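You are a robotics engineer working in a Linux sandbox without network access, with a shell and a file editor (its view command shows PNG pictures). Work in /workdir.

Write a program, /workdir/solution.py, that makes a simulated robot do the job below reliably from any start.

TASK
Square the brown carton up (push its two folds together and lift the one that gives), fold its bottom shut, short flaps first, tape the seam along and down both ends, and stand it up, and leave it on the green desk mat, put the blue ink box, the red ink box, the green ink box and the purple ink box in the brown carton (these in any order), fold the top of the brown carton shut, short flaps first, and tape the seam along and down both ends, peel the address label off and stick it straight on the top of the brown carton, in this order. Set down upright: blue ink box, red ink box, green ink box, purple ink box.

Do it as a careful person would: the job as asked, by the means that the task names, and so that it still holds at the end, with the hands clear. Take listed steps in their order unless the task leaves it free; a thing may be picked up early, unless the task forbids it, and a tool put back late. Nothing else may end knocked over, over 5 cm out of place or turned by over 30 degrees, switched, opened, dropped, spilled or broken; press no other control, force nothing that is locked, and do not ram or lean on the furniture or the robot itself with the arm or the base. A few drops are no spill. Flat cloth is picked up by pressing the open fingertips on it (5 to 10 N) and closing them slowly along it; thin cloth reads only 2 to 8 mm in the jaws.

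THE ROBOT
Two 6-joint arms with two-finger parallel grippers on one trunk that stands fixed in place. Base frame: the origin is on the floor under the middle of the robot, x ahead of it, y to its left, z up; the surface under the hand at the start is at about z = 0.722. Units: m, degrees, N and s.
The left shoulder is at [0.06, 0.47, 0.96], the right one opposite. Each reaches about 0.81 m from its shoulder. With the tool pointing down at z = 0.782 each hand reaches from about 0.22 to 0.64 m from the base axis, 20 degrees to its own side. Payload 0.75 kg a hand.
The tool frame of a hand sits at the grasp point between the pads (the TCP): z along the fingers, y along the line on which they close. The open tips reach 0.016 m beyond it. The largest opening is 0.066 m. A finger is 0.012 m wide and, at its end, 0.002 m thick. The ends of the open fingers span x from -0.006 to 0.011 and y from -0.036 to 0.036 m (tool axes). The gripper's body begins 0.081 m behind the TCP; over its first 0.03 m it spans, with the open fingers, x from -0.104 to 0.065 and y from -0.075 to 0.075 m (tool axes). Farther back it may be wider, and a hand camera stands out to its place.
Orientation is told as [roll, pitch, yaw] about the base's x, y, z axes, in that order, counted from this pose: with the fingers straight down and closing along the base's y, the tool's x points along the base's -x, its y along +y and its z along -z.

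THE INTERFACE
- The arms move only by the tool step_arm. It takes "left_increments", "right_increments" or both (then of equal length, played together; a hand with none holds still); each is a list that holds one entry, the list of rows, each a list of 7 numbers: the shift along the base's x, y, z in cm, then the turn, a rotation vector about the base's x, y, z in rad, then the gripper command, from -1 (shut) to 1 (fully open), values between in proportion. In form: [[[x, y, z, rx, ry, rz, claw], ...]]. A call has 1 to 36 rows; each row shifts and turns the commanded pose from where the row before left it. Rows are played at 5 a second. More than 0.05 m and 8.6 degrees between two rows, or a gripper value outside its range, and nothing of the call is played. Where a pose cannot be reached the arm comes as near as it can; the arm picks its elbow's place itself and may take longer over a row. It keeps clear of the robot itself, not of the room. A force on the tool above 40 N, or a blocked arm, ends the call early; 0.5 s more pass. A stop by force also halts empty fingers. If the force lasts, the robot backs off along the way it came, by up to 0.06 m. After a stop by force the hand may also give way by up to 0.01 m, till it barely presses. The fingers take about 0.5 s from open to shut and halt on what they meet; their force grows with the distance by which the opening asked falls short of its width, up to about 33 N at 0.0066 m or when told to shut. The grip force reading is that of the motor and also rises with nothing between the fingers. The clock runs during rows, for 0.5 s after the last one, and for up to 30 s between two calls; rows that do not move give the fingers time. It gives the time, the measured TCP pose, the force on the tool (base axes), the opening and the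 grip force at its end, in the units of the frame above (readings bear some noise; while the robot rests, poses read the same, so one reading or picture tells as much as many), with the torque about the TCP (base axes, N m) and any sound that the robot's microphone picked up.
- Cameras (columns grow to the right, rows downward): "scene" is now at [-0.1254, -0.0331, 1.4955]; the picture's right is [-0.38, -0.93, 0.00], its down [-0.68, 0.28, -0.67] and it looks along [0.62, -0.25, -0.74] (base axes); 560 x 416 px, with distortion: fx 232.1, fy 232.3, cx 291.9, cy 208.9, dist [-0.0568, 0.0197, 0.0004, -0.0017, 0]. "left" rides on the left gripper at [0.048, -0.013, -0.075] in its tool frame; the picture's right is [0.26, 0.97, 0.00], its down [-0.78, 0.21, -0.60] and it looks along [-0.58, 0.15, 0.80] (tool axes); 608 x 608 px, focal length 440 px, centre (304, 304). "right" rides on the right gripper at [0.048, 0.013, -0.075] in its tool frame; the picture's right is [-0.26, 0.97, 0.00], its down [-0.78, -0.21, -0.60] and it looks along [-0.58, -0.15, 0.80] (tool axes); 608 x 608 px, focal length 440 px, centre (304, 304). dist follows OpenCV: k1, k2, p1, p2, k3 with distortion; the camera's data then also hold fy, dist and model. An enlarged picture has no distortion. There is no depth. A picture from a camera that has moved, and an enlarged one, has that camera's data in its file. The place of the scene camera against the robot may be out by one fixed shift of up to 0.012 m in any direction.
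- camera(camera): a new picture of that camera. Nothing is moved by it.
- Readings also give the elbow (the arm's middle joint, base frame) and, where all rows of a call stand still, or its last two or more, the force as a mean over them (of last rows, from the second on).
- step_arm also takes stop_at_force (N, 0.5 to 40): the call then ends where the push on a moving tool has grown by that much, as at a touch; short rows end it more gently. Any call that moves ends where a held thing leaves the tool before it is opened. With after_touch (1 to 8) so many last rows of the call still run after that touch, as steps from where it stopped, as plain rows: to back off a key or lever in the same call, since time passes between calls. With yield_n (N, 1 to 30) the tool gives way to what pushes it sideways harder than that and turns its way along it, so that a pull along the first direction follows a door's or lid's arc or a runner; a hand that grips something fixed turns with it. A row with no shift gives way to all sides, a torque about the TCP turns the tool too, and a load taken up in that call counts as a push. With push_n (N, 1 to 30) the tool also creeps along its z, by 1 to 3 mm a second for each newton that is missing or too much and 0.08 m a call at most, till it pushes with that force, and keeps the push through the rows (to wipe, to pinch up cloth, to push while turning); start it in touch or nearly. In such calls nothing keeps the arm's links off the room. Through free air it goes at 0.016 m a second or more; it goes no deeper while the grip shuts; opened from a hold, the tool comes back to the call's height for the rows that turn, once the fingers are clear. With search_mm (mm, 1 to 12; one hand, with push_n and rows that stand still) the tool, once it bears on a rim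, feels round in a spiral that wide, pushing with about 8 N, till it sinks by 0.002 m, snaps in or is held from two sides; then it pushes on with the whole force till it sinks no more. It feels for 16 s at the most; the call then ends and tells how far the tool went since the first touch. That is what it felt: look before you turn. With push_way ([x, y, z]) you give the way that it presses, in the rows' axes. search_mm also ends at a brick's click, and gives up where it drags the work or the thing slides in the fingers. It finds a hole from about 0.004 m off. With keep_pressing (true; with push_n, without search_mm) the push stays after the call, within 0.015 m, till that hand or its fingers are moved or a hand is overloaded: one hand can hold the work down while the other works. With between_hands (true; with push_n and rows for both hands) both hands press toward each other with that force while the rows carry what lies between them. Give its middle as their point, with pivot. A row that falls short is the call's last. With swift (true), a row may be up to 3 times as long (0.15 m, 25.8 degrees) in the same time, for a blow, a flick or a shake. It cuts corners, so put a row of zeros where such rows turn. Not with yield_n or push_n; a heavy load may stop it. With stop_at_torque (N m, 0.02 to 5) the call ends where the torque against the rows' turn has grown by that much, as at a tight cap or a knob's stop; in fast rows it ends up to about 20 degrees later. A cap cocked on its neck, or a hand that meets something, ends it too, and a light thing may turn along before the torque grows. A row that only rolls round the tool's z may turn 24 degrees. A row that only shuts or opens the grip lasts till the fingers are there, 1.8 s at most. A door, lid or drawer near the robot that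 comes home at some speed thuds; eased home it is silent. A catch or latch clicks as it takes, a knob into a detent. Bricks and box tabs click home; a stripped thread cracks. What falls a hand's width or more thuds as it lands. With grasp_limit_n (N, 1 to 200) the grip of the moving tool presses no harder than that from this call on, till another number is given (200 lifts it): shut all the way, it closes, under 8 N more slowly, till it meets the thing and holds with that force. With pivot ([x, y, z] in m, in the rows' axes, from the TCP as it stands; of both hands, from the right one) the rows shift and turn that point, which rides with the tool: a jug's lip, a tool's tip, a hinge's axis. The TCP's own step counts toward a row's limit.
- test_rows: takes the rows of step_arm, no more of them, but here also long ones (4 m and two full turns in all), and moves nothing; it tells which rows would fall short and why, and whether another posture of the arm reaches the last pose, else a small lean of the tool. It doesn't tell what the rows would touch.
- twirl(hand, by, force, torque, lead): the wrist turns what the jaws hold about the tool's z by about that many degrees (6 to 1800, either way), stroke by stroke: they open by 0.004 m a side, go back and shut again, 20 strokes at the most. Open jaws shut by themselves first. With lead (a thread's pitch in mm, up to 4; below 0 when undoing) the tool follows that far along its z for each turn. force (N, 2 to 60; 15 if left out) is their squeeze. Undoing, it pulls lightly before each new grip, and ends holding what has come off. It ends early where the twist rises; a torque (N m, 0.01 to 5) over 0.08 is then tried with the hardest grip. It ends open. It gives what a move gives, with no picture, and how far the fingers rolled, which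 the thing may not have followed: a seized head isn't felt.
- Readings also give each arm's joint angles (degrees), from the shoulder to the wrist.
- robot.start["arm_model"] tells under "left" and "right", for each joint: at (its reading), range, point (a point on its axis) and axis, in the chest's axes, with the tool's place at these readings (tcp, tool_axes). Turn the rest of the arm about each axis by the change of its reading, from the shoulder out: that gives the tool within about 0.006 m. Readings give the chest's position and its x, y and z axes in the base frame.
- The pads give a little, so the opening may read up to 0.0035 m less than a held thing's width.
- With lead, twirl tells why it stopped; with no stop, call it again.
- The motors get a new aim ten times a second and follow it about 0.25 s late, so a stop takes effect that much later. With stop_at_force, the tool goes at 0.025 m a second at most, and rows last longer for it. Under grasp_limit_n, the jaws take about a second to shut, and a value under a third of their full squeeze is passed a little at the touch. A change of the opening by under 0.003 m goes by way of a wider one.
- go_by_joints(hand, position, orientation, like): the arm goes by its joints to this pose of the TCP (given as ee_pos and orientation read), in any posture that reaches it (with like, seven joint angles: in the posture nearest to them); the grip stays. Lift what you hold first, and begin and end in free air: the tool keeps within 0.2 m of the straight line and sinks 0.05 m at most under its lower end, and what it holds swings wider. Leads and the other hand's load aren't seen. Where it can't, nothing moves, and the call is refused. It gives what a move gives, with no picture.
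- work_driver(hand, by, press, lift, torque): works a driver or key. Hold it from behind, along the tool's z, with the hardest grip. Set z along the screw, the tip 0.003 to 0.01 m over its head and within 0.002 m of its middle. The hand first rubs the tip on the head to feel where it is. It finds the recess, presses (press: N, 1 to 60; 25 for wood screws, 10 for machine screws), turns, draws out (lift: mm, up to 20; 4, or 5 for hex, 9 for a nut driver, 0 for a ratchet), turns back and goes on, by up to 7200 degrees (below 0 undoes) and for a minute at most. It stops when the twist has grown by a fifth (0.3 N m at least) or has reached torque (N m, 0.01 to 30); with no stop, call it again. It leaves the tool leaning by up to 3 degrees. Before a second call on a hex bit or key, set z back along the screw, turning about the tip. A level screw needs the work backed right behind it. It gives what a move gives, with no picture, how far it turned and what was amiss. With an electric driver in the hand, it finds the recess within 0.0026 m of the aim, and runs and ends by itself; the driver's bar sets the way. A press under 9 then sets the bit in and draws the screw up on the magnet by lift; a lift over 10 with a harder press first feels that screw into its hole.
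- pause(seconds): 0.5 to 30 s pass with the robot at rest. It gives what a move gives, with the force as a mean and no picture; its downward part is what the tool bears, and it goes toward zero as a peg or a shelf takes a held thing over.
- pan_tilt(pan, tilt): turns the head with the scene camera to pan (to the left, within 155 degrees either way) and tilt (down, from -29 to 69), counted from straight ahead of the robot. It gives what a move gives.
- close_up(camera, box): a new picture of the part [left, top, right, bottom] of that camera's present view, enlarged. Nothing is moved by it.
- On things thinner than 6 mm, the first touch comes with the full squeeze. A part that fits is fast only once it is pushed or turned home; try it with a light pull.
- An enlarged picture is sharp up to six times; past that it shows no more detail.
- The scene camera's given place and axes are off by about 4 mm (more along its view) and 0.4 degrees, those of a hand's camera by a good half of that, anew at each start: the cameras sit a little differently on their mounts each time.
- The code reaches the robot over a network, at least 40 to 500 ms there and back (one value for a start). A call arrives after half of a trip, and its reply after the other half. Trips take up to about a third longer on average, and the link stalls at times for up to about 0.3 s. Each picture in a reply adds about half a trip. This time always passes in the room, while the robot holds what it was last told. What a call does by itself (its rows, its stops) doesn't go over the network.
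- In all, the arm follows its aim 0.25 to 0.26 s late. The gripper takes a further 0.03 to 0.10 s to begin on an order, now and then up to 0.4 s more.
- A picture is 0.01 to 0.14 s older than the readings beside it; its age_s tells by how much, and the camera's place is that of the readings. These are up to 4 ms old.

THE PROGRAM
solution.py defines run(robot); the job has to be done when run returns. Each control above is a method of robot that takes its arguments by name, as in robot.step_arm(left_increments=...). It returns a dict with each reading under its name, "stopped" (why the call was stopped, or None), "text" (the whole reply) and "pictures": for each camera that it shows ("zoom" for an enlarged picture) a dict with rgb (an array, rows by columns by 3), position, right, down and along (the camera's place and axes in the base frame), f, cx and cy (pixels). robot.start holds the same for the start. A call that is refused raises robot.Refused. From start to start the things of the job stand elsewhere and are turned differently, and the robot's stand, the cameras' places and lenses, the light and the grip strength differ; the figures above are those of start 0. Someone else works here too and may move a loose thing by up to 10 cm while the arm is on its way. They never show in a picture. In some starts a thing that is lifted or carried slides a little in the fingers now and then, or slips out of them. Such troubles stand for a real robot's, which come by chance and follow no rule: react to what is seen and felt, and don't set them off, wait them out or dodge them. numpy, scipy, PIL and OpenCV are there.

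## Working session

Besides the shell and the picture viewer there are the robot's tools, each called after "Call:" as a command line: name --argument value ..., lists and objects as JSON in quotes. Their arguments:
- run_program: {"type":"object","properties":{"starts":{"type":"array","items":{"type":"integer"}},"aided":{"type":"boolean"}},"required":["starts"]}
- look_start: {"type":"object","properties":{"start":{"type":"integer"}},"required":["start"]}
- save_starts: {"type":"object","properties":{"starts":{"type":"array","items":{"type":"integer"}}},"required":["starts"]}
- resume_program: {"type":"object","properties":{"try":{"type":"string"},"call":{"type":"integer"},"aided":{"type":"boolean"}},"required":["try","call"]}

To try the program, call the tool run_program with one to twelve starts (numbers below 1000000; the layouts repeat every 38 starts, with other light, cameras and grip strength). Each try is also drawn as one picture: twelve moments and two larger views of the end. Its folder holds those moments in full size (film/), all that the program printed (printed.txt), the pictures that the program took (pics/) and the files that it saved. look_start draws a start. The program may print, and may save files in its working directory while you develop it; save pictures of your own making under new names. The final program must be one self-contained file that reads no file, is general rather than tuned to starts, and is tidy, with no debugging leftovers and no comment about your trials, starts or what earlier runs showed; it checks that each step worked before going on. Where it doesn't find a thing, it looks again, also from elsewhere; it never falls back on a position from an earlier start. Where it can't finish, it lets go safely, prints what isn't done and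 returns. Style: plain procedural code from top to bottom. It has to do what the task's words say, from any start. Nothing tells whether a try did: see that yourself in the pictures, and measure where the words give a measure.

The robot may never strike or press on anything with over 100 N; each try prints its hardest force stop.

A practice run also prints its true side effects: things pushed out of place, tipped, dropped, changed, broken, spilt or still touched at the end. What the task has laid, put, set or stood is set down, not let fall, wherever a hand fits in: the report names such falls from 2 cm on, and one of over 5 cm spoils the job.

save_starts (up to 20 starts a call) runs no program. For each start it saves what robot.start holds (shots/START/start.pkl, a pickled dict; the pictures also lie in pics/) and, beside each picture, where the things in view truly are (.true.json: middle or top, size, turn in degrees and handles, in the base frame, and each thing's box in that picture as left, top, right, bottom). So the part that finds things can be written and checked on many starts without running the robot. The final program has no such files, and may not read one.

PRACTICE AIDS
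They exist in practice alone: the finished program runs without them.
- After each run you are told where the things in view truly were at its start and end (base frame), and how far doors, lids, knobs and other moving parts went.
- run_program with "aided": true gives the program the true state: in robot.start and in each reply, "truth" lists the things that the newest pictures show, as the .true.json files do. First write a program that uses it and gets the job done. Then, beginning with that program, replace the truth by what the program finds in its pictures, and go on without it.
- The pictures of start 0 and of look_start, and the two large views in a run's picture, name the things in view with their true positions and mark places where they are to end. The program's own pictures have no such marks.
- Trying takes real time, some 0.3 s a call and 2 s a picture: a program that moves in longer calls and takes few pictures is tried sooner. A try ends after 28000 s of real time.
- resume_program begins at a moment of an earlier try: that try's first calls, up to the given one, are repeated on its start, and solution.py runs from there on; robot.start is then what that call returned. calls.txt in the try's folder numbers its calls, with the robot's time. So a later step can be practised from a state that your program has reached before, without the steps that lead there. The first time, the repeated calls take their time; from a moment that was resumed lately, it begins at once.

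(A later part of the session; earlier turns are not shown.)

```bash
cd /workdir && cat src/40_things.py src/45_find.py
```

```text
# ---------------------------------------------------------------- fitting shapes to pictures

CORNER_SIGNS = np.array([(x, y, z) for z in (1, -1) for y in (1, -1) for x in (1, -1)])


def corners_of(b):
    return b.centre + (CORNER_SIGNS * b.half) @ b.axes.T


def disc(centre, R, radius):
    return centre + radius * np.array([R @ heading(yaw) for yaw in range(0, 360, 20)])


def draw(view, faces, shape):
    """For each pixel, which face (from 1 on) is seen there. A face is flat, convex and given by its corners."""
    seen, nearness = np.zeros(shape, np.uint8), np.zeros(shape, np.float32)
    for number, corners in enumerate(faces, 1):
        pixels = project(view, corners) - 0.5
        left, top = np.maximum(pixels.min(0).astype(int), 0)
        right, bottom = np.minimum(pixels.max(0).astype(int) + 2, shape[::-1])
        if right <= left or bottom <= top:
            continue
        inside = np.zeros((bottom - top, right - left), np.uint8)
        cv2.fillConvexPoly(inside, cv2.convexHull(np.int32(16 * (pixels - (left, top)))), 1, shift=4)
        plane = np.linalg.solve((corners[:3] - view.p) @ view.R, np.ones(3))
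        near = inside * (plane[0] * (np.arange(left, right) - view.centre[0]) / view.f[0] + plane[2]
                         + plane[1] * (np.arange(top, bottom)[:, None] - view.centre[1]) / view.f[1])
        front = near > nearness[top:bottom, left:right]
        seen[top:bottom, left:right][front] = number
        nearness[top:bottom, left:right][front] = near[front]
    return seen


def descend(cost, values, spread, rounds):
    """The values, about that far from the given ones, at which the cost is least (an evolution strategy)."""
    chance, shape = np.random.default_rng(0), np.eye(len(spread))
    weights = np.log(6.5 / np.arange(1, 7))
    weights /= weights.sum()
    for _ in range(rounds):
        tries = chance.standard_normal((10, len(spread))) @ np.linalg.cholesky(shape).T
        best = np.array(sorted([*tries, *-tries], key=lambda step: cost(values + step * spread))[:6])
        values = values + weights @ best * spread
        shape = 0.7 * shape + 0.3 * (best.T * weights) @ best
    return values


def shape_matcher(view, its, foreign, scale=0.4):
    """A function that tells how well faces cover a thing's pixels, each face evenly lit, and spare the foreign ones."""
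    size = tuple(int(scale * n) for n in its.shape[::-1])
    scale = np.array(size) / its.shape[::-1]
    small = Record(p=view.p, R=view.R, f=view.f * scale, centre=view.centre * scale, dist=None)
    its, foreign, shade = (cv2.resize(image.astype(np.float32), size, interpolation=cv2.INTER_AREA).ravel()
                           for image in (its, foreign, np.log(view.light)))

    def match(faces):
        seen = draw(small, faces, size[::-1]).ravel()
        covered = np.flatnonzero(seen)
        face, hit, lit = seen[covered], its[covered], shade[covered]
        means = np.bincount(face, hit * lit, 1) / (np.bincount(face, hit, 1) + 1e-6)
        uneven = hit @ np.minimum(np.abs(lit - means[face]) / 0.25, 1)
        area, wrong = len(covered) + 1, foreign[covered].sum()
        return Record(cost=wrong - hit.sum() + 0.6 * uneven, area=area, seen=hit.sum() / area,
                      wrong=wrong / area, missed=(its.sum() - hit.sum()) / area)

    return match


def of_kind(view, *kinds):
    return np.isin(view.kind, kinds)


def grown(mask, pixels):
    """The mask grown by so many pixels; shrunk if the number is negative."""
    size = 2 * int(abs(pixels)) + 1
    kernel = cv2.getStructuringElement(cv2.MORPH_ELLIPSE, (size, size))
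    return (cv2.dilate if pixels > 0 else cv2.erode)(mask.astype(np.uint8), kernel) > 0


def solid(view, mask, near, width):
    """The mask without specks, and with gaps up to that width, such as print, filled in."""
    pixels = max(1, round(width / 2 * view.f[0] / dist(view.p, near)))
    return grown(grown(cv2.medianBlur(mask.astype(np.uint8), 3), pixels), -pixels)


def hull(mask):
    """The convex hull of the mask's largest patch."""
    patches = ndimage.label(mask)[0]
    largest = np.argwhere(patches == np.bincount(patches.ravel(), minlength=2)[1:].argmax() + 1)[:, ::-1]
    within = np.zeros(mask.shape, np.uint8)
    return (cv2.fillConvexPoly(within, cv2.convexHull(np.int32(largest)), 1) if len(largest) else within) > 0


def tinted(view, kind):
    """The pixels that have the hue of this kind, also where it is pale."""
    nearest = (view.hue @ (HUES[1:].T / np.linalg.norm(HUES[1:], axis=1))).argmax(2) + 1
    return (nearest == kind) & (np.linalg.norm(view.hue, axis=2) > 0.25) & (view.light > 0.07)


def placed(thing, values):
    """A copy of the thing, shifted by values[:2] and turned about the vertical by values[2]."""
    return Record(**{**vars(thing), "p": thing.p + [values[0], values[1], 0], "R": turn(Z, values[2]) @ thing.R})


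def ground_at(p, radius=0.0):
    """The height of what a thing of that radius stands on."""
    return MAT_Z if (np.abs((p - W.mat) @ turn(Z, W.mat_yaw))[:2] < MAT_SIZE / 2 + radius).all() else TABLE_Z


def at_height(p, z):
    return np.array([p[0], p[1], z])


# ---------------------------------------------------------------- the carton

# Its axes: x along the seam, y toward the wall that lies lowest at first, z from its bottom to its top.
# Sides are numbered from +x on round z, so the even ones bear the short flaps.
INSIDE = np.array([0.20, 0.14, 0.111])
CARD_THICKNESS, FLAP = 0.0037, 0.0695
OUTSIDE = INSIDE + 2 * CARD_THICKNESS
BOTTOM, TOP = 0, 1
SHORT, LONG = (0, 2), (1, 3)
CARTON = ["walls", SHORT, LONG]  # Its parts as obstacles.


def hinge_of(carton, end, side):
    """The middle of a flap's hinge, the way out of its wall and the way that the unbent flap points."""
    slant = 0.14 * heading(-carton.skew)
    middle = 0.07 * Y + [0.1 * X + slant / 2, 0 * X, -0.1 * X + slant / 2, slant][side]
    out = heading(90 * side + (90 - carton.skew) * (side in SHORT))
    up = Z if end == TOP else -Z
    height = INSIDE[2] / 2 - CARD_THICKNESS * (side in SHORT)
    return carton.p + carton.R @ (middle + height * up), carton.R @ out, carton.R @ up


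def panels(carton):
    """The four walls and the eight flaps, as blocks."""
    walls, flaps = [], []
    for side in range(4):
        hinge, out, up = hinge_of(carton, TOP, side)
        along, height = np.cross(up, out), (hinge - carton.p) @ up
        middle, length = hinge - height * up, INSIDE[1 - side % 2]
        walls.append(block(middle + CARD_THICKNESS / 2 * out, np.column_stack([along, up, out]),
                           [length + CARD_THICKNESS, 2 * height + CARD_THICKNESS, CARD_THICKNESS]))
        for way, angle in zip((-up, up), carton.flaps[:, side]):
            points, faces = cos(angle) * way - sin(angle) * out, cos(angle) * out + sin(angle) * way
            flaps.append(block(middle + height * way + FLAP / 2 * points + CARD_THICKNESS / 2 * faces,
                               np.column_stack([along, points, faces]), [length - 0.005, FLAP, CARD_THICKNESS]))
    return walls + flaps


def upper_end(carton):
    return TOP if carton.R[2, 2] > 0 else BOTTOM


def is_lying(carton):
    return abs(carton.R[2, 2]) < 0.5


def resting(carton, p, R):
    """The carton with these axes, standing on the mat at p."""
    height = OUTSIDE[1] / 2 if abs(R[2, 2]) < 0.5 else OUTSIDE[2] / 2 if R[2, 2] > 0 else INSIDE[2] / 2 + FLAP + 0.0005
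    return Record(p=at_height(p, MAT_Z + height), R=R, skew=carton.skew, flaps=carton.flaps.copy())


def know_carton(carton):
    W.carton, parts = carton, panels(carton)
    W.blocks.update({"walls": parts[:4], SHORT: parts[4:6] + parts[8:10], LONG: parts[6:8] + parts[10:]})


def carton_matcher(view):
    rows, columns = np.indices(view.kind.shape) + 0.5
    behind = project(W.backdrop.view, on_plane(view, np.dstack([columns, rows]), view.p + view.R[:, 2], view.R[:, 2]))
    card = grown(grown(view.kind == CARD, -1), 1) & (sample(W.backdrop.brown, behind, False) == 0)
    return shape_matcher(view, card, of_kind(view, WHITE, MAT))


def fit_carton(match, guess, flaps=(), far=False):
    """Fit the carton's place, its skew if it lies, and the angles of these flaps of its upper end."""
    def carton_at(values):
        carton = placed(guess, values)
        carton.skew, carton.flaps = float(np.clip(values[3], 2, 178)), guess.flaps.copy()
        carton.flaps[upper_end(guess), list(flaps)] = np.clip(values[4:], -100, 100)
        return carton

    def quality(values):
        return match([corners_of(b) for b in panels(carton_at(values))])

    def cost(values):
        return quality(values).cost + 0.0002 * area * np.abs(values - first)[3:].sum()

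    values = first = np.r_[0, 0, 0, guess.skew, guess.flaps[upper_end(guess), list(flaps)]]
    area, places = quality(first).area, np.arange(len(first))
    spread = np.r_[0.008, 0.008, 3, 0 if guess.skew == 2 else 10 if is_lying(guess) else 2, [8] * len(flaps)]
    if far:
        values = descend(cost, values, spread * np.where(places < 3, 5, 1), 12)
    for place in places[4:]:
        values = min([values] + [np.where(places == place, angle, values) for angle in range(-90, 100, 15)], key=cost)
    values = descend(cost, descend(cost, values, spread, 25), spread / 3, 20)
    return carton_at(values), quality(values)


def find_flat_carton(view):
    """Find the flat carton, and note what else is brown in the head's view."""
    kinds, places = from_above(view, view.kind, W.mat + 0.008 * Z, 0.4, 0.004)
    score = 1.0 * (kinds == CARD) - 1.0 * np.isin(kinds, (WHITE, MAT))
    centre, yaw, share = best_rectangle(score, places, (0.34, 0.25), range(-180, 0, 3))
    if share < 0.5:
        return None
    lying = turn(Z, yaw) @ turn(X, -90)
    carton = resting(Record(skew=2.0, flaps=np.zeros((2, 4))), centre - 0.07 * lying[:, 0], lying)
    covered = grown(draw(view, [corners_of(b) for b in panels(carton)], view.kind.shape), 5)
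    W.backdrop = Record(view=view, brown=(grown((view.kind == CARD) & ~covered, 2) & ~covered).astype(np.uint8))
    return carton


# ---------------------------------------------------------------- the other things

INKS = {"blue": BLUE, "red": RED, "green": GREEN, "purple": PURPLE}
INK = np.array([0.042, 0.042, 0.062])
INK_CAP = 0.0185
LABEL = np.array([0.085, 0.055, 0.0])
LABEL_Z = 0.795
# The tape gun's axes: x from its handle to its roll, z along the roll's axle.
HANDLE = block([-0.088, -0.0165, 0], np.eye(3), [0.126, 0.021, 0.030])
ROLL, ROLLER = np.array([0.038, 0.01, 0]), np.array([0.139, -0.0505, 0])


def on_thing(thing, b):
    return block(thing.p + thing.R @ b.centre, thing.R @ b.axes, 2 * b.half)


def ink_faces(ink):
    """The coloured cap of an ink box."""
    c = corners_of(on_thing(ink, block((INK[2] - INK_CAP) / 2 * Z, np.eye(3), [*INK[:2], INK_CAP])))
    return [c[[0, 1, 2, 3]], c[[0, 1, 4, 5]], c[[2, 3, 6, 7]], c[[0, 2, 4, 6]], c[[1, 3, 5, 7]]]


def gun_faces(gun):
    """The red parts of the tape gun."""
    return [disc(gun.p + gun.R @ (ROLL + 0.026 * Z), gun.R, 0.037), corners_of(on_thing(gun, HANDLE))]


def fit_thing(match, faces_of, guesses, step):
    """The best fit on a level surface from any of these guesses, and its quality."""
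    fits = [placed(guess, descend(lambda v: match(faces_of(placed(guess, v))).cost, np.zeros(3), [step, step, 10], 20))
            for guess in guesses]
    best = min(fits, key=lambda thing: match(faces_of(thing)).cost)
    return best, match(faces_of(best))


def find_gun(view, near, radius):
    kinds, places = from_above(view, view.kind, at_height(near, TABLE_Z + 0.054), radius, 0.003)
    ring = np.hypot(*np.mgrid[-18:19, -18:19]) * 0.003
    score = sum(cv2.filter2D((kinds == kind).astype(np.float32), -1, area / area.sum())
                for kind, area in ((RED, ring < 0.036), (TAPE, (ring > 0.039) & (ring < 0.053))))
    if score.max() < 1.2:
        return None
    hub = at_height(places.reshape(-1, 3)[score.argmax()], TABLE_Z + 0.029)
    match = shape_matcher(view, view.kind == RED, ~of_kind(view, RED, DARK), 0.6)
    guesses = [Record(p=hub - turn(Z, yaw) @ ROLL, R=turn(Z, yaw)) for yaw in range(0, 360, 5)]
    gun, quality = fit_thing(match, gun_faces, [min(guesses, key=lambda g: match(gun_faces(g)).cost)], 0.006)
    return gun if quality.seen > 0.7 else None


def find_ink(view, name, near, radius):
    """The upright ink box of that colour whose middle is within radius of near and at its height."""
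    its = ndimage.binary_fill_holes(solid(view, tinted(view, INKS[name]), near, 0.003))
    if name == "red":
        its &= ~grown(draw(view, gun_faces(W.gun), its.shape), 6)
    tops, places = from_above(view, its.astype(np.float32), near + INK[2] / 2 * Z, radius, 0.003)
    centre, _, share = best_rectangle(tops, places, INK, [0])
    if share < 0.3:
        return None
    if dist(view.p, centre) / view.f[0] > 0.0016:  # Too coarse a picture to measure in.
        return find_ink(look(centre, 0.1), name, centre - INK[2] / 2 * Z, 0.05)
    pixels = 0.001 * view.f[0] / dist(view.p, centre)
    its = hull(grown(grown(its, -pixels), pixels) & (draw(view, [disc(centre, view.R, 0.045)], its.shape) > 0))
    match = shape_matcher(view, its, ~its * np.where(view.light < 0.25, 0.3, 1), min(1.0, 1.2 / pixels))
    guesses = [Record(p=centre - INK[2] / 2 * Z, R=turn(Z, yaw)) for yaw in (0, 30, 60)]
    ink, quality = fit_thing(match, ink_faces, guesses, 0.004)
    return ink if quality.seen > 0.7 and quality.wrong < 0.15 and quality.missed < 0.25 else None


def find_label(view, near, radius):
    """The label on its feeder; its x axis points into the feeder."""
    paper = solid(view, (view.kind == WHITE) & (view.light > 0.7), near, 0.016)
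    papers, places = from_above(view, paper.astype(np.float32), at_height(near, LABEL_Z), radius, 0.003)
    darks = from_above(view, (view.kind == DARK).astype(np.float32), at_height(near, LABEL_Z), radius, 0.003)[0]
    beside = np.minimum(*(np.roll(cv2.blur(darks, (7, 17)), way, axis=1) for way in (-14, 14)))
    score = cv2.blur(papers, (15, 25)) * beside
    if score.max() < 0.4:
        return None
    guess = Record(p=places.reshape(-1, 3)[score.argmax()], R=np.eye(3))
    body = draw(view, [corners_of(block(guess.p + [0.04, 0, -0.04], np.eye(3), [0.15, 0.15, 0.08]))], paper.shape)
    within = hull((body > 0) & (view.kind == DARK) & (view.light < 0.42))
    label, quality = fit_thing(shape_matcher(view, paper & within, ~paper, 1.0), label_faces, [guess], 0.006)
    return label if quality.seen > 0.8 else None


def label_faces(label):
    return [label.p + rectangle(LABEL) @ label.R.T]


def know_gun(gun):
    parts = [HANDLE, block(ROLL, np.eye(3), [0.1, 0.1, 0.058]), block([0.115, -0.03, 0], np.eye(3), [0.08, 0.07, 0.058])]
    W.gun, W.blocks["gun"] = gun, [on_thing(gun, part) for part in parts]


def know_ink(name, ink):
    W.inks[name], W.blocks[name] = ink, [block(ink.p, ink.R, INK)]


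def know_label(label):
    parts = [block([0.04, 0, -0.0375], np.eye(3), [0.118, 0.12, 0.075]), block(np.zeros(3), np.eye(3), LABEL)]
    W.label, W.blocks["feeder"], W.blocks["label"] = label, *([on_thing(label, part)] for part in parts)


def find_desk_edges(view):
    """How far the desk is seen to go toward the robot (x) and to the left (y)."""
    light, places = from_above(view, np.minimum(view.light, 0.95), at_height(W.mat, TABLE_Z), 0.55, 0.004, True)
    xs, ys = places[:, 0, 0], places[0, :, 1]
    across = np.percentile(light[(xs > W.mat[0] - 0.12) & (xs < W.mat[0] + 0.35)], 93, axis=0)
    along = np.percentile(light[:, abs(ys - W.mat[1]) < 0.4], 85, axis=1)
    drop, rise = np.roll(across, 2) - np.roll(across, -2), np.roll(along, -2) - np.roll(along, 2)
    return (xs[(rise * (abs(xs - W.mat[0] + 0.2) < 0.1)).argmax()],
            ys[(drop * (abs(ys - W.mat[1] - 0.35) < 0.15)).argmax()])
# ---------------------------------------------------------------- looking for things

DESK_RADIUS = 0.55
ROLLING_YAW, TAPING_YAW = -76, -34  # How the seam has to run for the hands to roll the carton over, and to tape it.


def views_of(near, radius, hand):
    """Pictures of a place, first from a hand that is over it; then, with the arms aside, of the whole desk."""
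    if hand:
        yield hand_look(hand), radius / 2
    yield look(near, radius), radius
    free = [hand for hand in HANDS if not W.arm[hand].load and not W.arm[hand].push.any()]
    park(*free)
    yield look(near, radius + 0.1), radius + 0.1
    yield look(W.mat, DESK_RADIUS), DESK_RADIUS + dist(near[:2], W.mat[:2])
    for hand in free:
        for q in viewing_postures(hand, near, 2):
            travel(hand, q)
            wait(0.5)
            yield hand_look(hand), radius + 0.15
        park(hand)


def search(what, find, near, radius, hand=None):
    for view, reach in views_of(near, radius, hand):
        found = find(view, near, reach)
        if found:
            return found
    raise Stuck("%s is not to be found" % what)


def see_gun(near, radius=0.18, hand=None):
    know_gun(search("the tape gun", find_gun, near, radius, hand))


def see_label(near, radius=0.15):
    know_label(search("the address label", find_label, near, radius))


def see_ink(name, near, radius=0.1, hand=None):
    def find(view, near, radius):
        return find_ink(view, name, near, radius)

    ink = search("the %s ink box" % name, find, near, radius, hand)
    if name in W.inks:
        known = yaw_of(W.inks[name].R[:, 0])
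        ink.R = turn(Z, known + wrap(yaw_of(ink.R[:, 0]) - known, 90))
    if name not in W.packed:
        ink.p[2] = ground_at(ink.p) + INK[2] / 2
    know_ink(name, ink)


def see_carton(flaps=(), others=()):
    """Find the carton anew, with the angles of these flaps; it may also be like one of the others."""
    def find(view, near, radius):
        match = carton_matcher(view)
        for far, seen, slack in ((False, 0.4, 0.035), (True, 0.6, 0.05)):
            fits = [fit_carton(match, guess, flaps, far) for guess in (W.carton, *others)]
            carton, quality = min(fits, key=lambda fit: fit[1].cost)
            if quality.seen > seen and quality.wrong < slack and quality.missed < slack:
                return carton
        return None

    middle = np.mean([b.centre for carton in (W.carton, *others) for b in panels(carton)], 0)
    know_carton(search("the carton", find, middle, 0.23))


def overhang(p, yaw):
    """How far the carton would jut out over the mat's edge at that place, with its seam along yaw."""
    reach = np.abs((p - W.mat) @ turn(Z, W.mat_yaw)) + np.abs(turn(Z, yaw - W.mat_yaw)) @ OUTSIDE / 2
    return (reach[:2] - MAT_SIZE / 2).max()


def work_spot():
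    """A place that both arms reach well: on the mat or, failing that, a short push along the seam from there."""
    on_mat = [p for p in W.mat + np.array(grid(np.arange(-0.03, 0.03, 0.002), np.arange(-0.1, 0.1, 0.004), (0,), 0))[:, :3]
              if overhang(p, TAPING_YAW) < -0.009]
    spots = [(p - push * heading(TAPING_YAW), push) for p in on_mat for push in np.arange(0, 0.12, 0.005)]

    def unhandy(p, push):
        beyond = max(dist(p[:2], SHOULDER["left"][:2]) - 0.728, dist(p[:2], SHOULDER["right"][:2]) - 0.552, 0)
        return 100 * beyond + 5 * push + dist(p[:2], (0.41, -0.12))

    return min(spots, key=lambda spot: unhandy(*spot))[0]


def survey():
    """Find all the things of the job."""
    W.inks, W.packed = {}, []
    know_carton(search("the flat carton", lambda view, *_: find_flat_carton(view), W.mat, DESK_RADIUS))
    W.desk_front, W.desk_left = find_desk_edges(W.backdrop.view)
    see_carton()
    see_gun(W.mat, DESK_RADIUS)
    see_label(W.mat, DESK_RADIUS)
    for name in INKS:
        see_ink(name, at_height(W.mat, MAT_Z + INK[2] / 2), DESK_RADIUS)
    del W.blocks["unknown"]
    W.gun_home = W.gun
    W.spot = work_spot()
```

```bash
cd /workdir && cat src/50_inks.py src/60_carton.py src/65_flaps.py
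```

```text
# ---------------------------------------------------------------- the ink boxes

INK_GRIP = INK[2] / 2 - 0.017  # The fingertips hold a box this far above its middle.
INK_LEANS = (0, 15, -15, 30, -30, 42)


def ink_grips(hand, leans):
    """Ways to hold an ink box: the quarter turns from its x axis, the lean and the opening."""
    return {hand: [(quarters, lean, gap) for gap in (OPEN, 0.055) for lean in leans for quarters in range(4)]}


def path_to_ink(name):
    def path_of(hand, quarters, lean, gap):
        ink = W.inks[name]
        R, p = leaning(yaw_of(ink.R[:, 0]) + 90 * quarters, lean), ink.p + INK_GRIP * Z
        return [pose(p + 0.07 * Z, R, gap), pose(p + 0.03 * Z, R), pose(p)]

    return path_of


def can_take_ink(hand, name, leans=INK_LEANS, later=()):
    """The room that the hand has to take the ink box, also when some blocks come later."""
    W.blocks["later"] = list(later)
    ways = choose(path_to_ink(name), ink_grips(hand, leans), [name], move_inks=False)
    del W.blocks["later"]
    return ways[hand].room if ways else 0.0


def could_take_ink(hand, name, leans, later, place, yaw):
    """The room that the hand would have to take the ink box if it stood there."""
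    load, W.arm[hand].load = W.arm[hand].load, None
    know_ink(name, Record(p=place, R=turn(Z, yaw)))
    room = can_take_ink(hand, name, leans, later)
    W.arm[hand].load = load
    del W.inks[name], W.blocks[name]
    return room


def holds_ink(hand):
    return 0.036 < jaw_gap(hand) < 0.05


def take_ink(hand, name, leans=INK_LEANS):
    for _ in range(3):
        above, near, down = get_ready("take the %s ink box" % name, path_to_ink(name), ink_grips(hand, leans),
                                      lambda: see_ink(name, W.inks[name].p, hand=hand), [name], move_inks=False)[hand]
        move(hand, near)
        settle(hand)
        if move(hand, down, speed=0.05):
            set_jaws(hand, 0.0, grasp_limit_n=20)
            if holds_ink(hand):
                p, R = where(hand)
                ink = W.inks.pop(name)
                centre = (ink.p - p) @ R * [1, 0, 1]
                balls = np.column_stack([centre + 0.0125 * CORNER_SIGNS @ ink.R.T @ R, np.full(8, 0.011)])
                W.arm[hand].load = Record(mass=0.08, centre=centre, balls=balls, contact=centre)
                del W.blocks[name]
                return shift(hand, 0.07 * Z)
            set_jaws(hand, above.gap)
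        move(hand, above)
    raise Stuck("the %s ink box cannot be gripped" % name)


def set_ink_down(hand, name, places):
    """Stand the held ink box at one of these places (its middle and the tool's yaw); False if it is lost."""
    arm = W.arm[hand]
    held, centre = turn(Z, 90 - yaw_of(arm.R[:, 1])) @ arm.R, arm.load.centre

    def path_of(hand, place, yaw, height):
        R = turn(Z, yaw) @ held
        p = place - R @ centre
        return [pose(p + height * Z, R, INK[0]), pose(p + 0.012 * Z), pose(p, gap=0.052)]

    ways = None
    for first in range(0, len(places), 24):
        more = choose(path_of, {hand: places[first:first + 24]}, move_inks=False)
        if more and (ways is None or more[hand].room > ways[hand].room):
            ways = more
        if ways and ways[hand].room > 0.6:
            break
    if ways is None:
        raise Stuck("there is no room to set the %s ink box down" % name)
    place, yaw, _ = ways[hand].choice
    above, near, down = path_of(hand, *ways[hand].choice)
    if holds_ink(hand) and go_to_start(ways):
        settle(hand)
        if move(hand, near, speed=0.06):
            move(hand, pose(down.p - 0.001 * Z), speed=0.02, rest=1)
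    kept, arm.load = holds_ink(hand), None
    set_jaws(hand, down.gap, grasp_limit_n=200)
    move(hand, pose(at_height(arm.p, max(arm.p[2], above.p[2]))), speed=0.06)
    know_ink(name, Record(p=place, R=turn(Z, yaw)))
    return kept


def free_places(room):
    """Places on the desk for the middle of an ink box, with that much room round it."""
    places = [np.array([x, y, 0]) for x in np.arange(max(W.desk_front + 0.035, 0.26), W.mat[0] + 0.12, 0.011)
              for y in np.arange(W.desk_left - 0.035, W.mat[1] - 0.2, -0.015)]
    places = [at_height(p, ground_at(p) + INK[2] / 2) for p in places]
    return [p for p in places if gap_to_blocks(np.array([[*p, 0], [*(p + 0.04 * Z), 0]]), obstacles("desk")) > room]


def bring_ink(name, taker, leans=INK_LEANS, later=()):
    """Move an ink box, with either hand, until the taker can take it with one of these leans."""
    def unhandy(p):
        beyond = {hand: max(dist(p[:2], SHOULDER[hand][:2]) - 0.54, 0) for hand in HANDS}
        room = gap_to_blocks(np.array([[*p, 0], [*(p + 0.11 * Z), 0.02]]), obstacles("desk") + list(later) * (giver == taker))
        return 2 * beyond[taker] + 0.3 * beyond[giver] + 5 * max(beyond[giver] - far, 0) - min(room, 0.1)

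    for _ in range(4):
        if can_take_ink(taker, name, leans, later) > 0.3:
            return
        giver = taker if can_take_ink(taker, name) > 0.3 else other(taker)
        take_ink(giver, name, (30, -30, 15, -15, 42, 0))
        far = 0.03 + 0.2 * np.linalg.norm(W.arm[giver].R[:2, 2])
        spots = [(p, yaw) for p in sorted(free_places(0.04), key=unhandy)[:60:2] for yaw in (0, 30, 60)]
        for wanted in ((leans, later), (INK_LEANS, ())):
            good = list(islice((spot for spot in spots if could_take_ink(taker, name, *wanted, *spot) > 0.7), 12))
            if good:
                break
        set_ink_down(giver, name, [(p, yaw + 90 * i, 0.085) for p, yaw in good + spots for i in range(4)])
        see_ink(name, W.inks[name].p, hand=giver)


def put_aside(name, keep_clear):
    """Move an ink box away from these balls, after those that hem it in; False if there is no better place."""
    def room_at(p):
        return gap_between(np.array([[*p, 0.03]]), keep_clear)

    def better_places():
        return sorted(free_places(0.03), key=lambda p: 0.05 * p[0] - p[1] - 3 * min(room_at(p), 0.01))

    if not any(room_at(p) > room_at(W.inks[name].p) + 0.02 for p in better_places()[:20]):
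        return False
    apart = {n: dist(W.inks[n].p, W.inks[name].p) for n in W.inks if n not in W.packed}
    near = [n for n in sorted(apart, key=apart.get) if apart[n] < 0.13]
    while name in near:
        first = next((n for hand in HANDS for n in near if can_take_ink(hand, n) > 0.3), name)
        near.remove(first)
        bring_ink(first, "left")
        take_ink("left", first)
        set_ink_down("left", first, [(p, yaw, 0.085) for p in better_places() for yaw in (0, 180, -20, 160, -45, 135, -90, 90)])
        see_ink(first, W.inks[first].p, hand="left")
    return True


def make_room(balls, margin, except_for=()):
    """Put aside the ink boxes that are within margin of these balls; tells whether any was moved."""
    loose, balls = [name for name in INKS if name in W.inks and name not in (*W.packed, *except_for)], balls + [0, 0, 0, margin]
    return any([gap_to_blocks(balls, W.blocks[name]) < 0 and put_aside(name, balls) for name in loose])


def footprint(*cartons):
    """Points, at the height of the ink boxes, that lie under these cartons."""
    shares = np.array(grid(np.linspace(-1, 1, 7), np.linspace(-1, 1, 3), (0,), 0))[:, :3]
    points = np.vstack([b.centre + (shares * b.half) @ b.axes.T for carton in cartons for b in panels(carton)])
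    return np.column_stack([points[:, :2], np.full(len(points), MAT_Z + 0.03), np.zeros(len(points))])
# ---------------------------------------------------------------- squaring and turning the carton

def best_pushes(goal):
    """Straight pushes on the flat carton's rim (place, way, length), those first that bring it nearest to goal."""
    middle, aim = (c.p + 0.07 * c.R[:, 0] for c in (W.carton, goal))
    yaw = yaw_of(W.carton.R[:, 0])
    rim, along = (points @ turn(Z, yaw).T for points in outline(rectangle([0.345, 0.25]), 0.03))
    fixed, pushes = obstacles("desk", *CARTON), []
    room_now = gap_to_blocks(np.column_stack([at_height(middle, 0.74) + rim, np.zeros(len(rim))]), fixed)
    for point, way, slant in [(*place, slant) for place in zip(rim, along) for slant in (-30, -15, 0, 15, 30)]:
        way, centre, spin = turn(Z, 90 + slant) @ way, at_height(middle, 0.74), 0.0
        for length in np.arange(0.015, 0.1, 0.015):
            lever = turn(Z, spin) @ point
            turned = 0.015 * np.cross(lever, way)[2] / (0.13 ** 2 + lever @ lever)
            centre, spin = centre + 0.015 * way - turned * np.cross(Z, lever), spin + np.degrees(turned)
            points = np.column_stack([centre + rim @ turn(Z, spin).T, np.zeros(len(rim))])
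            if abs(slant - spin) > 35 or gap_to_blocks(points, fixed) < min(0.02, room_now):
                break
            off = np.hypot(dist(centre[:2], aim[:2]), 0.0028 * wrap(yaw + spin - yaw_of(goal.R[:, 0])))
            pushes.append((off, at_height(middle + point, MAT_Z), way, length))
    now = np.hypot(dist(middle[:2], aim[:2]), 0.0028 * wrap(yaw - yaw_of(goal.R[:, 0])))
    return [push[1:] for push in sorted(pushes, key=lambda push: push[0]) if push[0] < now - 0.003]


def push_flat_carton(goal):
    """Slide the flat carton toward that place with a fingertip; False if no hand can."""
    def path_of(hand, point, way, length, lean, swing):
        R, start = leaning(yaw_of(way) + swing, lean), point - 0.018 * way
        return [pose(start + 0.07 * Z, R, 0.0), pose(start + 0.012 * Z), pose(point + (length - 0.005) * way + 0.003 * Z)]

    stances = ((0, 0), (0, 180), (20, 0), (25, 70), (25, -70), (38, 90), (38, -90))
    choices = [(*push, *stance) for push in best_pushes(goal)[:80] for stance in stances]
    options = [choose(path_of, {hand: choices}, ["desk", *CARTON], move_inks=False) for hand in HANDS]
    if not any(options):
        return False
    ways = max(filter(None, options), key=lambda ways: max(way.score for way in ways.values()))
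    (hand, way), = ways.items()
    above, down, end = path_of(hand, *way.choice)
    before = W.carton
    go_to_start(ways)
    see_carton()
    if dist(W.carton.p, before.p) < 0.008 and move(hand, down):
        move(hand, pose(end.p + feel_ground(hand)[hand] * Z), speed=0.05)
        shift(hand, 0.07 * Z - 0.015 * way.choice[1])
        see_carton()
    return True


def right_fold(skew):
    along = W.carton.R[:, 0]
    return at_height(W.carton.p, MAT_Z + 0.002) + 0.102 * along + 0.14 * (cos(skew) * along + sin(skew) * Z)


def path_to_folds(hand, lean, roll, swing):
    """The right jaws stand a little open: the lower fingertip pushes the fold, the upper one holds it down later."""
    out = W.carton.R[:, 0] * (1 if hand == "right" else -1)
    R, gap = leaning(yaw_of(-out) + swing, lean, roll), 0.013 / sin(lean) * (hand == "right")
    tips = [right_fold(skew) for skew in range(2, 136, 19)] if gap else [at_height(W.carton.p, MAT_Z) + 0.102 * out]
    beside = at_height(tips[0], MAT_Z) + 0.018 * out
    beside += 0.012 * out * (ground_at(beside, 0.006) != ground_at(beside, -0.006))
    return [pose(tip - to_lower_tip(R, gap), R, gap) for tip in (beside + 0.07 * Z, beside + 0.01 * Z, *tips)]


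SQUEEZES = {"left": [(lean, roll, swing) for lean, swing in ((45, 0), (41, 0), (49, 0), (49, 12)) for roll in (-90, 90)],
            "right": [(lean, roll, swing) for swing in (0, -15, -28) for lean in (30, 25, 36) for roll in (90, -90)]}


def squeeze_open(higher):
    """Push the flat carton's two folds together, lift the right one and bend the walls past square."""
    def squeeze(skew, push):
        way = unit(right_fold(skew) - stop)
        left.push, right.push = push * (way @ along) * along - 2 * Z, -1.15 * push * way
        went = move_both({"left": [pose(stop)], "right": [pose(right_fold(skew) + to_tool + trim * Z)]}, 0.04, rest=2 * (skew < 10))
        debug("arc", False)
        return went

    paths = get_ready("square the carton", path_to_folds, SQUEEZES, see_carton, ["desk"], CARTON)
    left, right, along = W.arm["left"], W.arm["right"], W.carton.R[:, 0]
    move_both({hand: paths[hand][:2] for hand in HANDS})
    high, trim = feel_ground(*HANDS), higher - 0.001
    stop, to_tool = paths["left"][2].p + high["left"] * Z, high["right"] * Z - to_lower_tip(right.R, right.gap)
    for _ in range(4):  # The fold only gives if it is pushed just between its two layers.
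        relax(*HANDS)
        move_both({"left": [pose(stop - 0.008 * along)],
                   "right": [pose(right_fold(2) + to_tool + trim * Z + 0.01 * along)]}, 0.03, rest=1)
        squeeze(2, 1)
        squeeze(2, 8)
        error = (where("right")[0] - to_tool - right_fold(2))[2] - higher
        if abs(error) < 0.0008:
            break
        trim -= 0.8 * error
    gave = all(squeeze(*step) for step in ((2, 13), (5, 17), (12, 18), (20, 18), (28, 16), (38, 12)))
    if not gave or dist(where("left")[0], where("right")[0] - to_tool) > 0.333:
        squeeze(20, 6)
        squeeze(3, 6)
        relax(*HANDS)
        move_both({hand: paths[hand][1::-1] for hand in HANDS}, 0.05)
        return
    for step in ((55, 7), (75, 5), (90, 4)):
        squeeze(*step)
    to_tool = at_height(to_tool, high["right"] - 0.005)
    for skew in (90, 100, 110, 120, 130, 120, 105, 95):
        right.push = -6 * sin(skew) ** 3 * Z - 2 * sin(skew) ** 4 * along
        move("right", pose(right_fold(skew) + to_tool), speed=0.05)
        debug("over", False)
        if skew == 90:
            relax("left")
            move("left", pose(stop - 0.03 * along + 0.03 * Z), pose(stop - 0.12 * along + 0.16 * Z))
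        if skew == 130:
            wait(8)
    relax("right")
    move("right", pose(right_fold(85) + to_tool + 0.005 * Z), pose(right_fold(65) + to_tool + 0.04 * Z), speed=0.03)


def square_up():
    lying = turn(Z, -92) @ turn(X, -90)
    goal = resting(W.carton, [max(min(0.4, W.mat[0] - 0.04), W.desk_front + 0.11), max(-0.168, W.mat[1] + 0.06)], lying)
    for higher in (0, -0.0013, 0.0013, 0, -0.0026, 0.0026):
        make_room(footprint(W.carton), 0.025)
        make_room(np.array([[*W.spot, 0.17]]), 0.0)
        for _ in range(10):
            ways = choose(path_to_folds, SQUEEZES, ["desk"], CARTON)
            if ways and min(way.room for way in ways.values()) > 0.4 and W.carton.p[0] < 0.49:
                break
            make_room(footprint(goal, resting(goal, (goal.p + W.carton.p) / 2, W.carton.R)), 0.05)
            if not push_flat_carton(goal):
                break
        squeeze_open(higher)
        see_carton(others=[Record(**{**vars(W.carton), "skew": 80.0})])
        if W.carton.skew > 30:
            return
    raise Stuck("the carton does not open")


def seam_of(carton):
    """The way along the carton's seam from its left end to its right one."""
    return carton.R[:, 0] * np.sign(carton.R[:, 0] @ heading(-60))


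def carry(place, yaw, tumble=0):
    """Clamp the carton between both hands and set it down there, its seam along yaw, its near side rolled up by tumble."""
    def turning(share):
        seam = seam_of(W.carton)
        return turn(Z, share * wrap(yaw - yaw_of(seam))) @ turn(-seam, share * tumble)

    def path_of(hand, lean, side, offset):
        carton, seam = W.carton, seam_of(W.carton)
        end = seam if hand == "right" else -seam
        middle = np.mean([wall.centre for wall in panels(carton)[:4]], 0)
        out = turn(-seam, side - tumble / 2) @ Z
        R, reach = frame(-sin(lean) * end - cos(lean) * out, x=-out), (OUTSIDE[0] / 2 + 0.001) * end + offset * out
        last = resting(carton, place, turning(1) @ carton.R).p
        top = MAT_Z + 0.175 if tumble else middle[2] + (0.002 if W.packed else 0.02)
        stations = [(at_height(middle + t * (last - middle), top), turning(t)) for t in np.linspace(0, 1, 7)]
        return ([pose(middle + reach + 0.028 * end + 0.03 * out, R, OPEN), pose(middle + reach + 0.02 * end, R),
                 pose(middle + reach)]
                + [pose(p + spin @ reach, spin @ R) for p, spin in stations + [(last, turning(1))]]
                + [pose(last + turning(1) @ (reach + 0.025 * end))])

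    goal = resting(W.carton, place, turning(1) @ W.carton.R)
    goal.skew = 90.0
    make_room(footprint(goal, resting(goal, (place + W.carton.p) / 2, turning(0.5) @ W.carton.R)), 0.05)
    sides = (0, -10, 10, -20, -30) if tumble else (0, -20, 20, -40, -55)
    choices = [(lean, side, offset) for side in sides for lean in (56, 49, 63, 70) for offset in (0.012, 0.024)]
    paths = get_ready("turn the carton", path_of, dict.fromkeys(HANDS, choices), see_carton, ignore=CARTON)
    goal = resting(goal, place, turning(1) @ W.carton.R)
    move_both({hand: paths[hand][1:2] for hand in HANDS})
    settle(*HANDS)
    move_both({hand: paths[hand][2:3] for hand in HANDS}, speed=0.04)
    for i, share in enumerate([0, *np.linspace(0, 1, 7), 1], 2):
        squeeze = 8 * turning(share) @ seam_of(W.carton)
        W.arm["left"].push, W.arm["right"].push = squeeze, -squeeze
        move_both({hand: paths[hand][i:i + 1] for hand in HANDS}, speed=0.05, rest=3 * (i == 2))
        if i in (2, 6, 9, 10): debug("carry")
    relax(*HANDS)
    move_both({hand: paths[hand][-1:] for hand in HANDS}, speed=0.03)
    know_carton(goal)
    see_carton(others=[resting(goal, place, goal.R @ turn(X, way)) for way in (-90, 90) if tumble])


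def stand_carton(end_up, place):
    """Roll the carton over, a quarter turn at a time, until that end is up."""
    for _ in range(5):
        if not is_lying(W.carton) and upper_end(W.carton) == end_up:
            return
        if not -102 < yaw_of(seam_of(W.carton)) < -68:
            carry(W.spot, ROLLING_YAW)
        points = W.carton.R[:, 2] * (1 if end_up == TOP else -1)
        carry(place, ROLLING_YAW, -90 if points[0] > 0.3 else 90)
    raise Stuck("the carton does not stand")
# ---------------------------------------------------------------- the flaps

def flap_angles(sides):
    return W.carton.flaps[upper_end(W.carton), list(sides)]


def bend_flaps(sides, goal, seconds):
    """With a fingertip on each, bend two opposite flaps to that angle (outward if negative) and hold them there."""
    way, depth = np.sign(goal), 0.0275 if goal > 100 else 0.0145

    def side_of(hand):
        by_nearness = sorted(sides, key=lambda side: hinge_of(W.carton, TOP, side)[0][1])
        return by_nearness[hand == "left"]

    def on_flap(hand, angle, lean, swing, roll):
        hinge, out, up = hinge_of(W.carton, upper_end(W.carton), side_of(hand))
        along = np.cross(out, up)
        lean = min(lean, np.interp(angle, [0, 90, 135, 165], [50, 35, 20, 12]))
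        touch = turn(along, way * max(way * angle, 24 - way * lean))  # At first the finger's slope meets the flap's edge.
        p = hinge + FLAP * turn(along, angle) @ up + touch @ ((CARD_THICKNESS / 2 + 0.0037 * way) * out - depth * up)
        return pose(p, frame(sin(swing) * along - cos(swing) * turn(along, -lean) @ up, y=roll * out), 0.0)

    def path_of(hand, *choice):
        start = flap_angles([side_of(hand)])[0]
        count = int(abs(goal - flap_angles(sides).mean()) / 9) + 2
        path = [on_flap(hand, angle, *choice) for angle in (start - 16 * way, *np.linspace(start, goal, count))]
        beside = path[0].p + 0.02 * (start * way < -20) * hinge_of(W.carton, TOP, side_of(hand))[1]
        return [pose(beside + 0.06 * Z, path[0].R, 0.0), pose(beside, path[0].R)] + path[1:]

    leans = (50, 35, 22, 12) if way > 0 else (0, -15, 15)
    choices = [(lean, swing, roll) for lean in leans for swing in (0, 20, -20, 35, -35, 48, -48) for roll in (1, -1)]
    paths = get_ready("bend the flaps", path_of, dict.fromkeys(HANDS, choices), see_carton, ["walls", SHORT], [sides])
    move_both({hand: paths[hand][:1] for hand in HANDS})
    settle(*HANDS)
    move_both({hand: paths[hand][1:3] for hand in HANDS}, speed=0.06)
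    for i in range(3, len(paths["left"])):
        if not move_both({hand: paths[hand][i:i + 1] for hand in HANDS}, speed=0.04):
            break
        if i % 3 == 0: debug("flaps", False)
        for hand in HANDS:
            lean_in(hand, 14 if sides == LONG else 8)
    move_both({hand: [pose()] for hand in HANDS})
    wait(seconds)
    debug("flaps")
    relax(*HANDS)
    back = int((i - 2) * 0.55 * goal / (goal - flap_angles(sides).mean()))
    move_both({hand: paths[hand][i:i - back - 1:-1] for hand in HANDS}, speed=0.05)
    move_both({hand: [away(hand, 0.02 * way * hinge_of(W.carton, TOP, side_of(hand))[1] + 0.08 * Z)] for hand in HANDS})
    W.carton.flaps[upper_end(W.carton), list(sides)] = 0.55 * goal
    know_carton(W.carton)
    see_carton(sides)


def fold_flaps(sides, goal, enough):
    """Bend two flaps over until they stay at that angle at least."""
    for seconds in (15, 30, 30):
        bend_flaps(sides, goal, seconds)
        if (flap_angles(sides) / enough).min() >= 1:
            return
    raise Stuck("the carton's flaps spring back")
```

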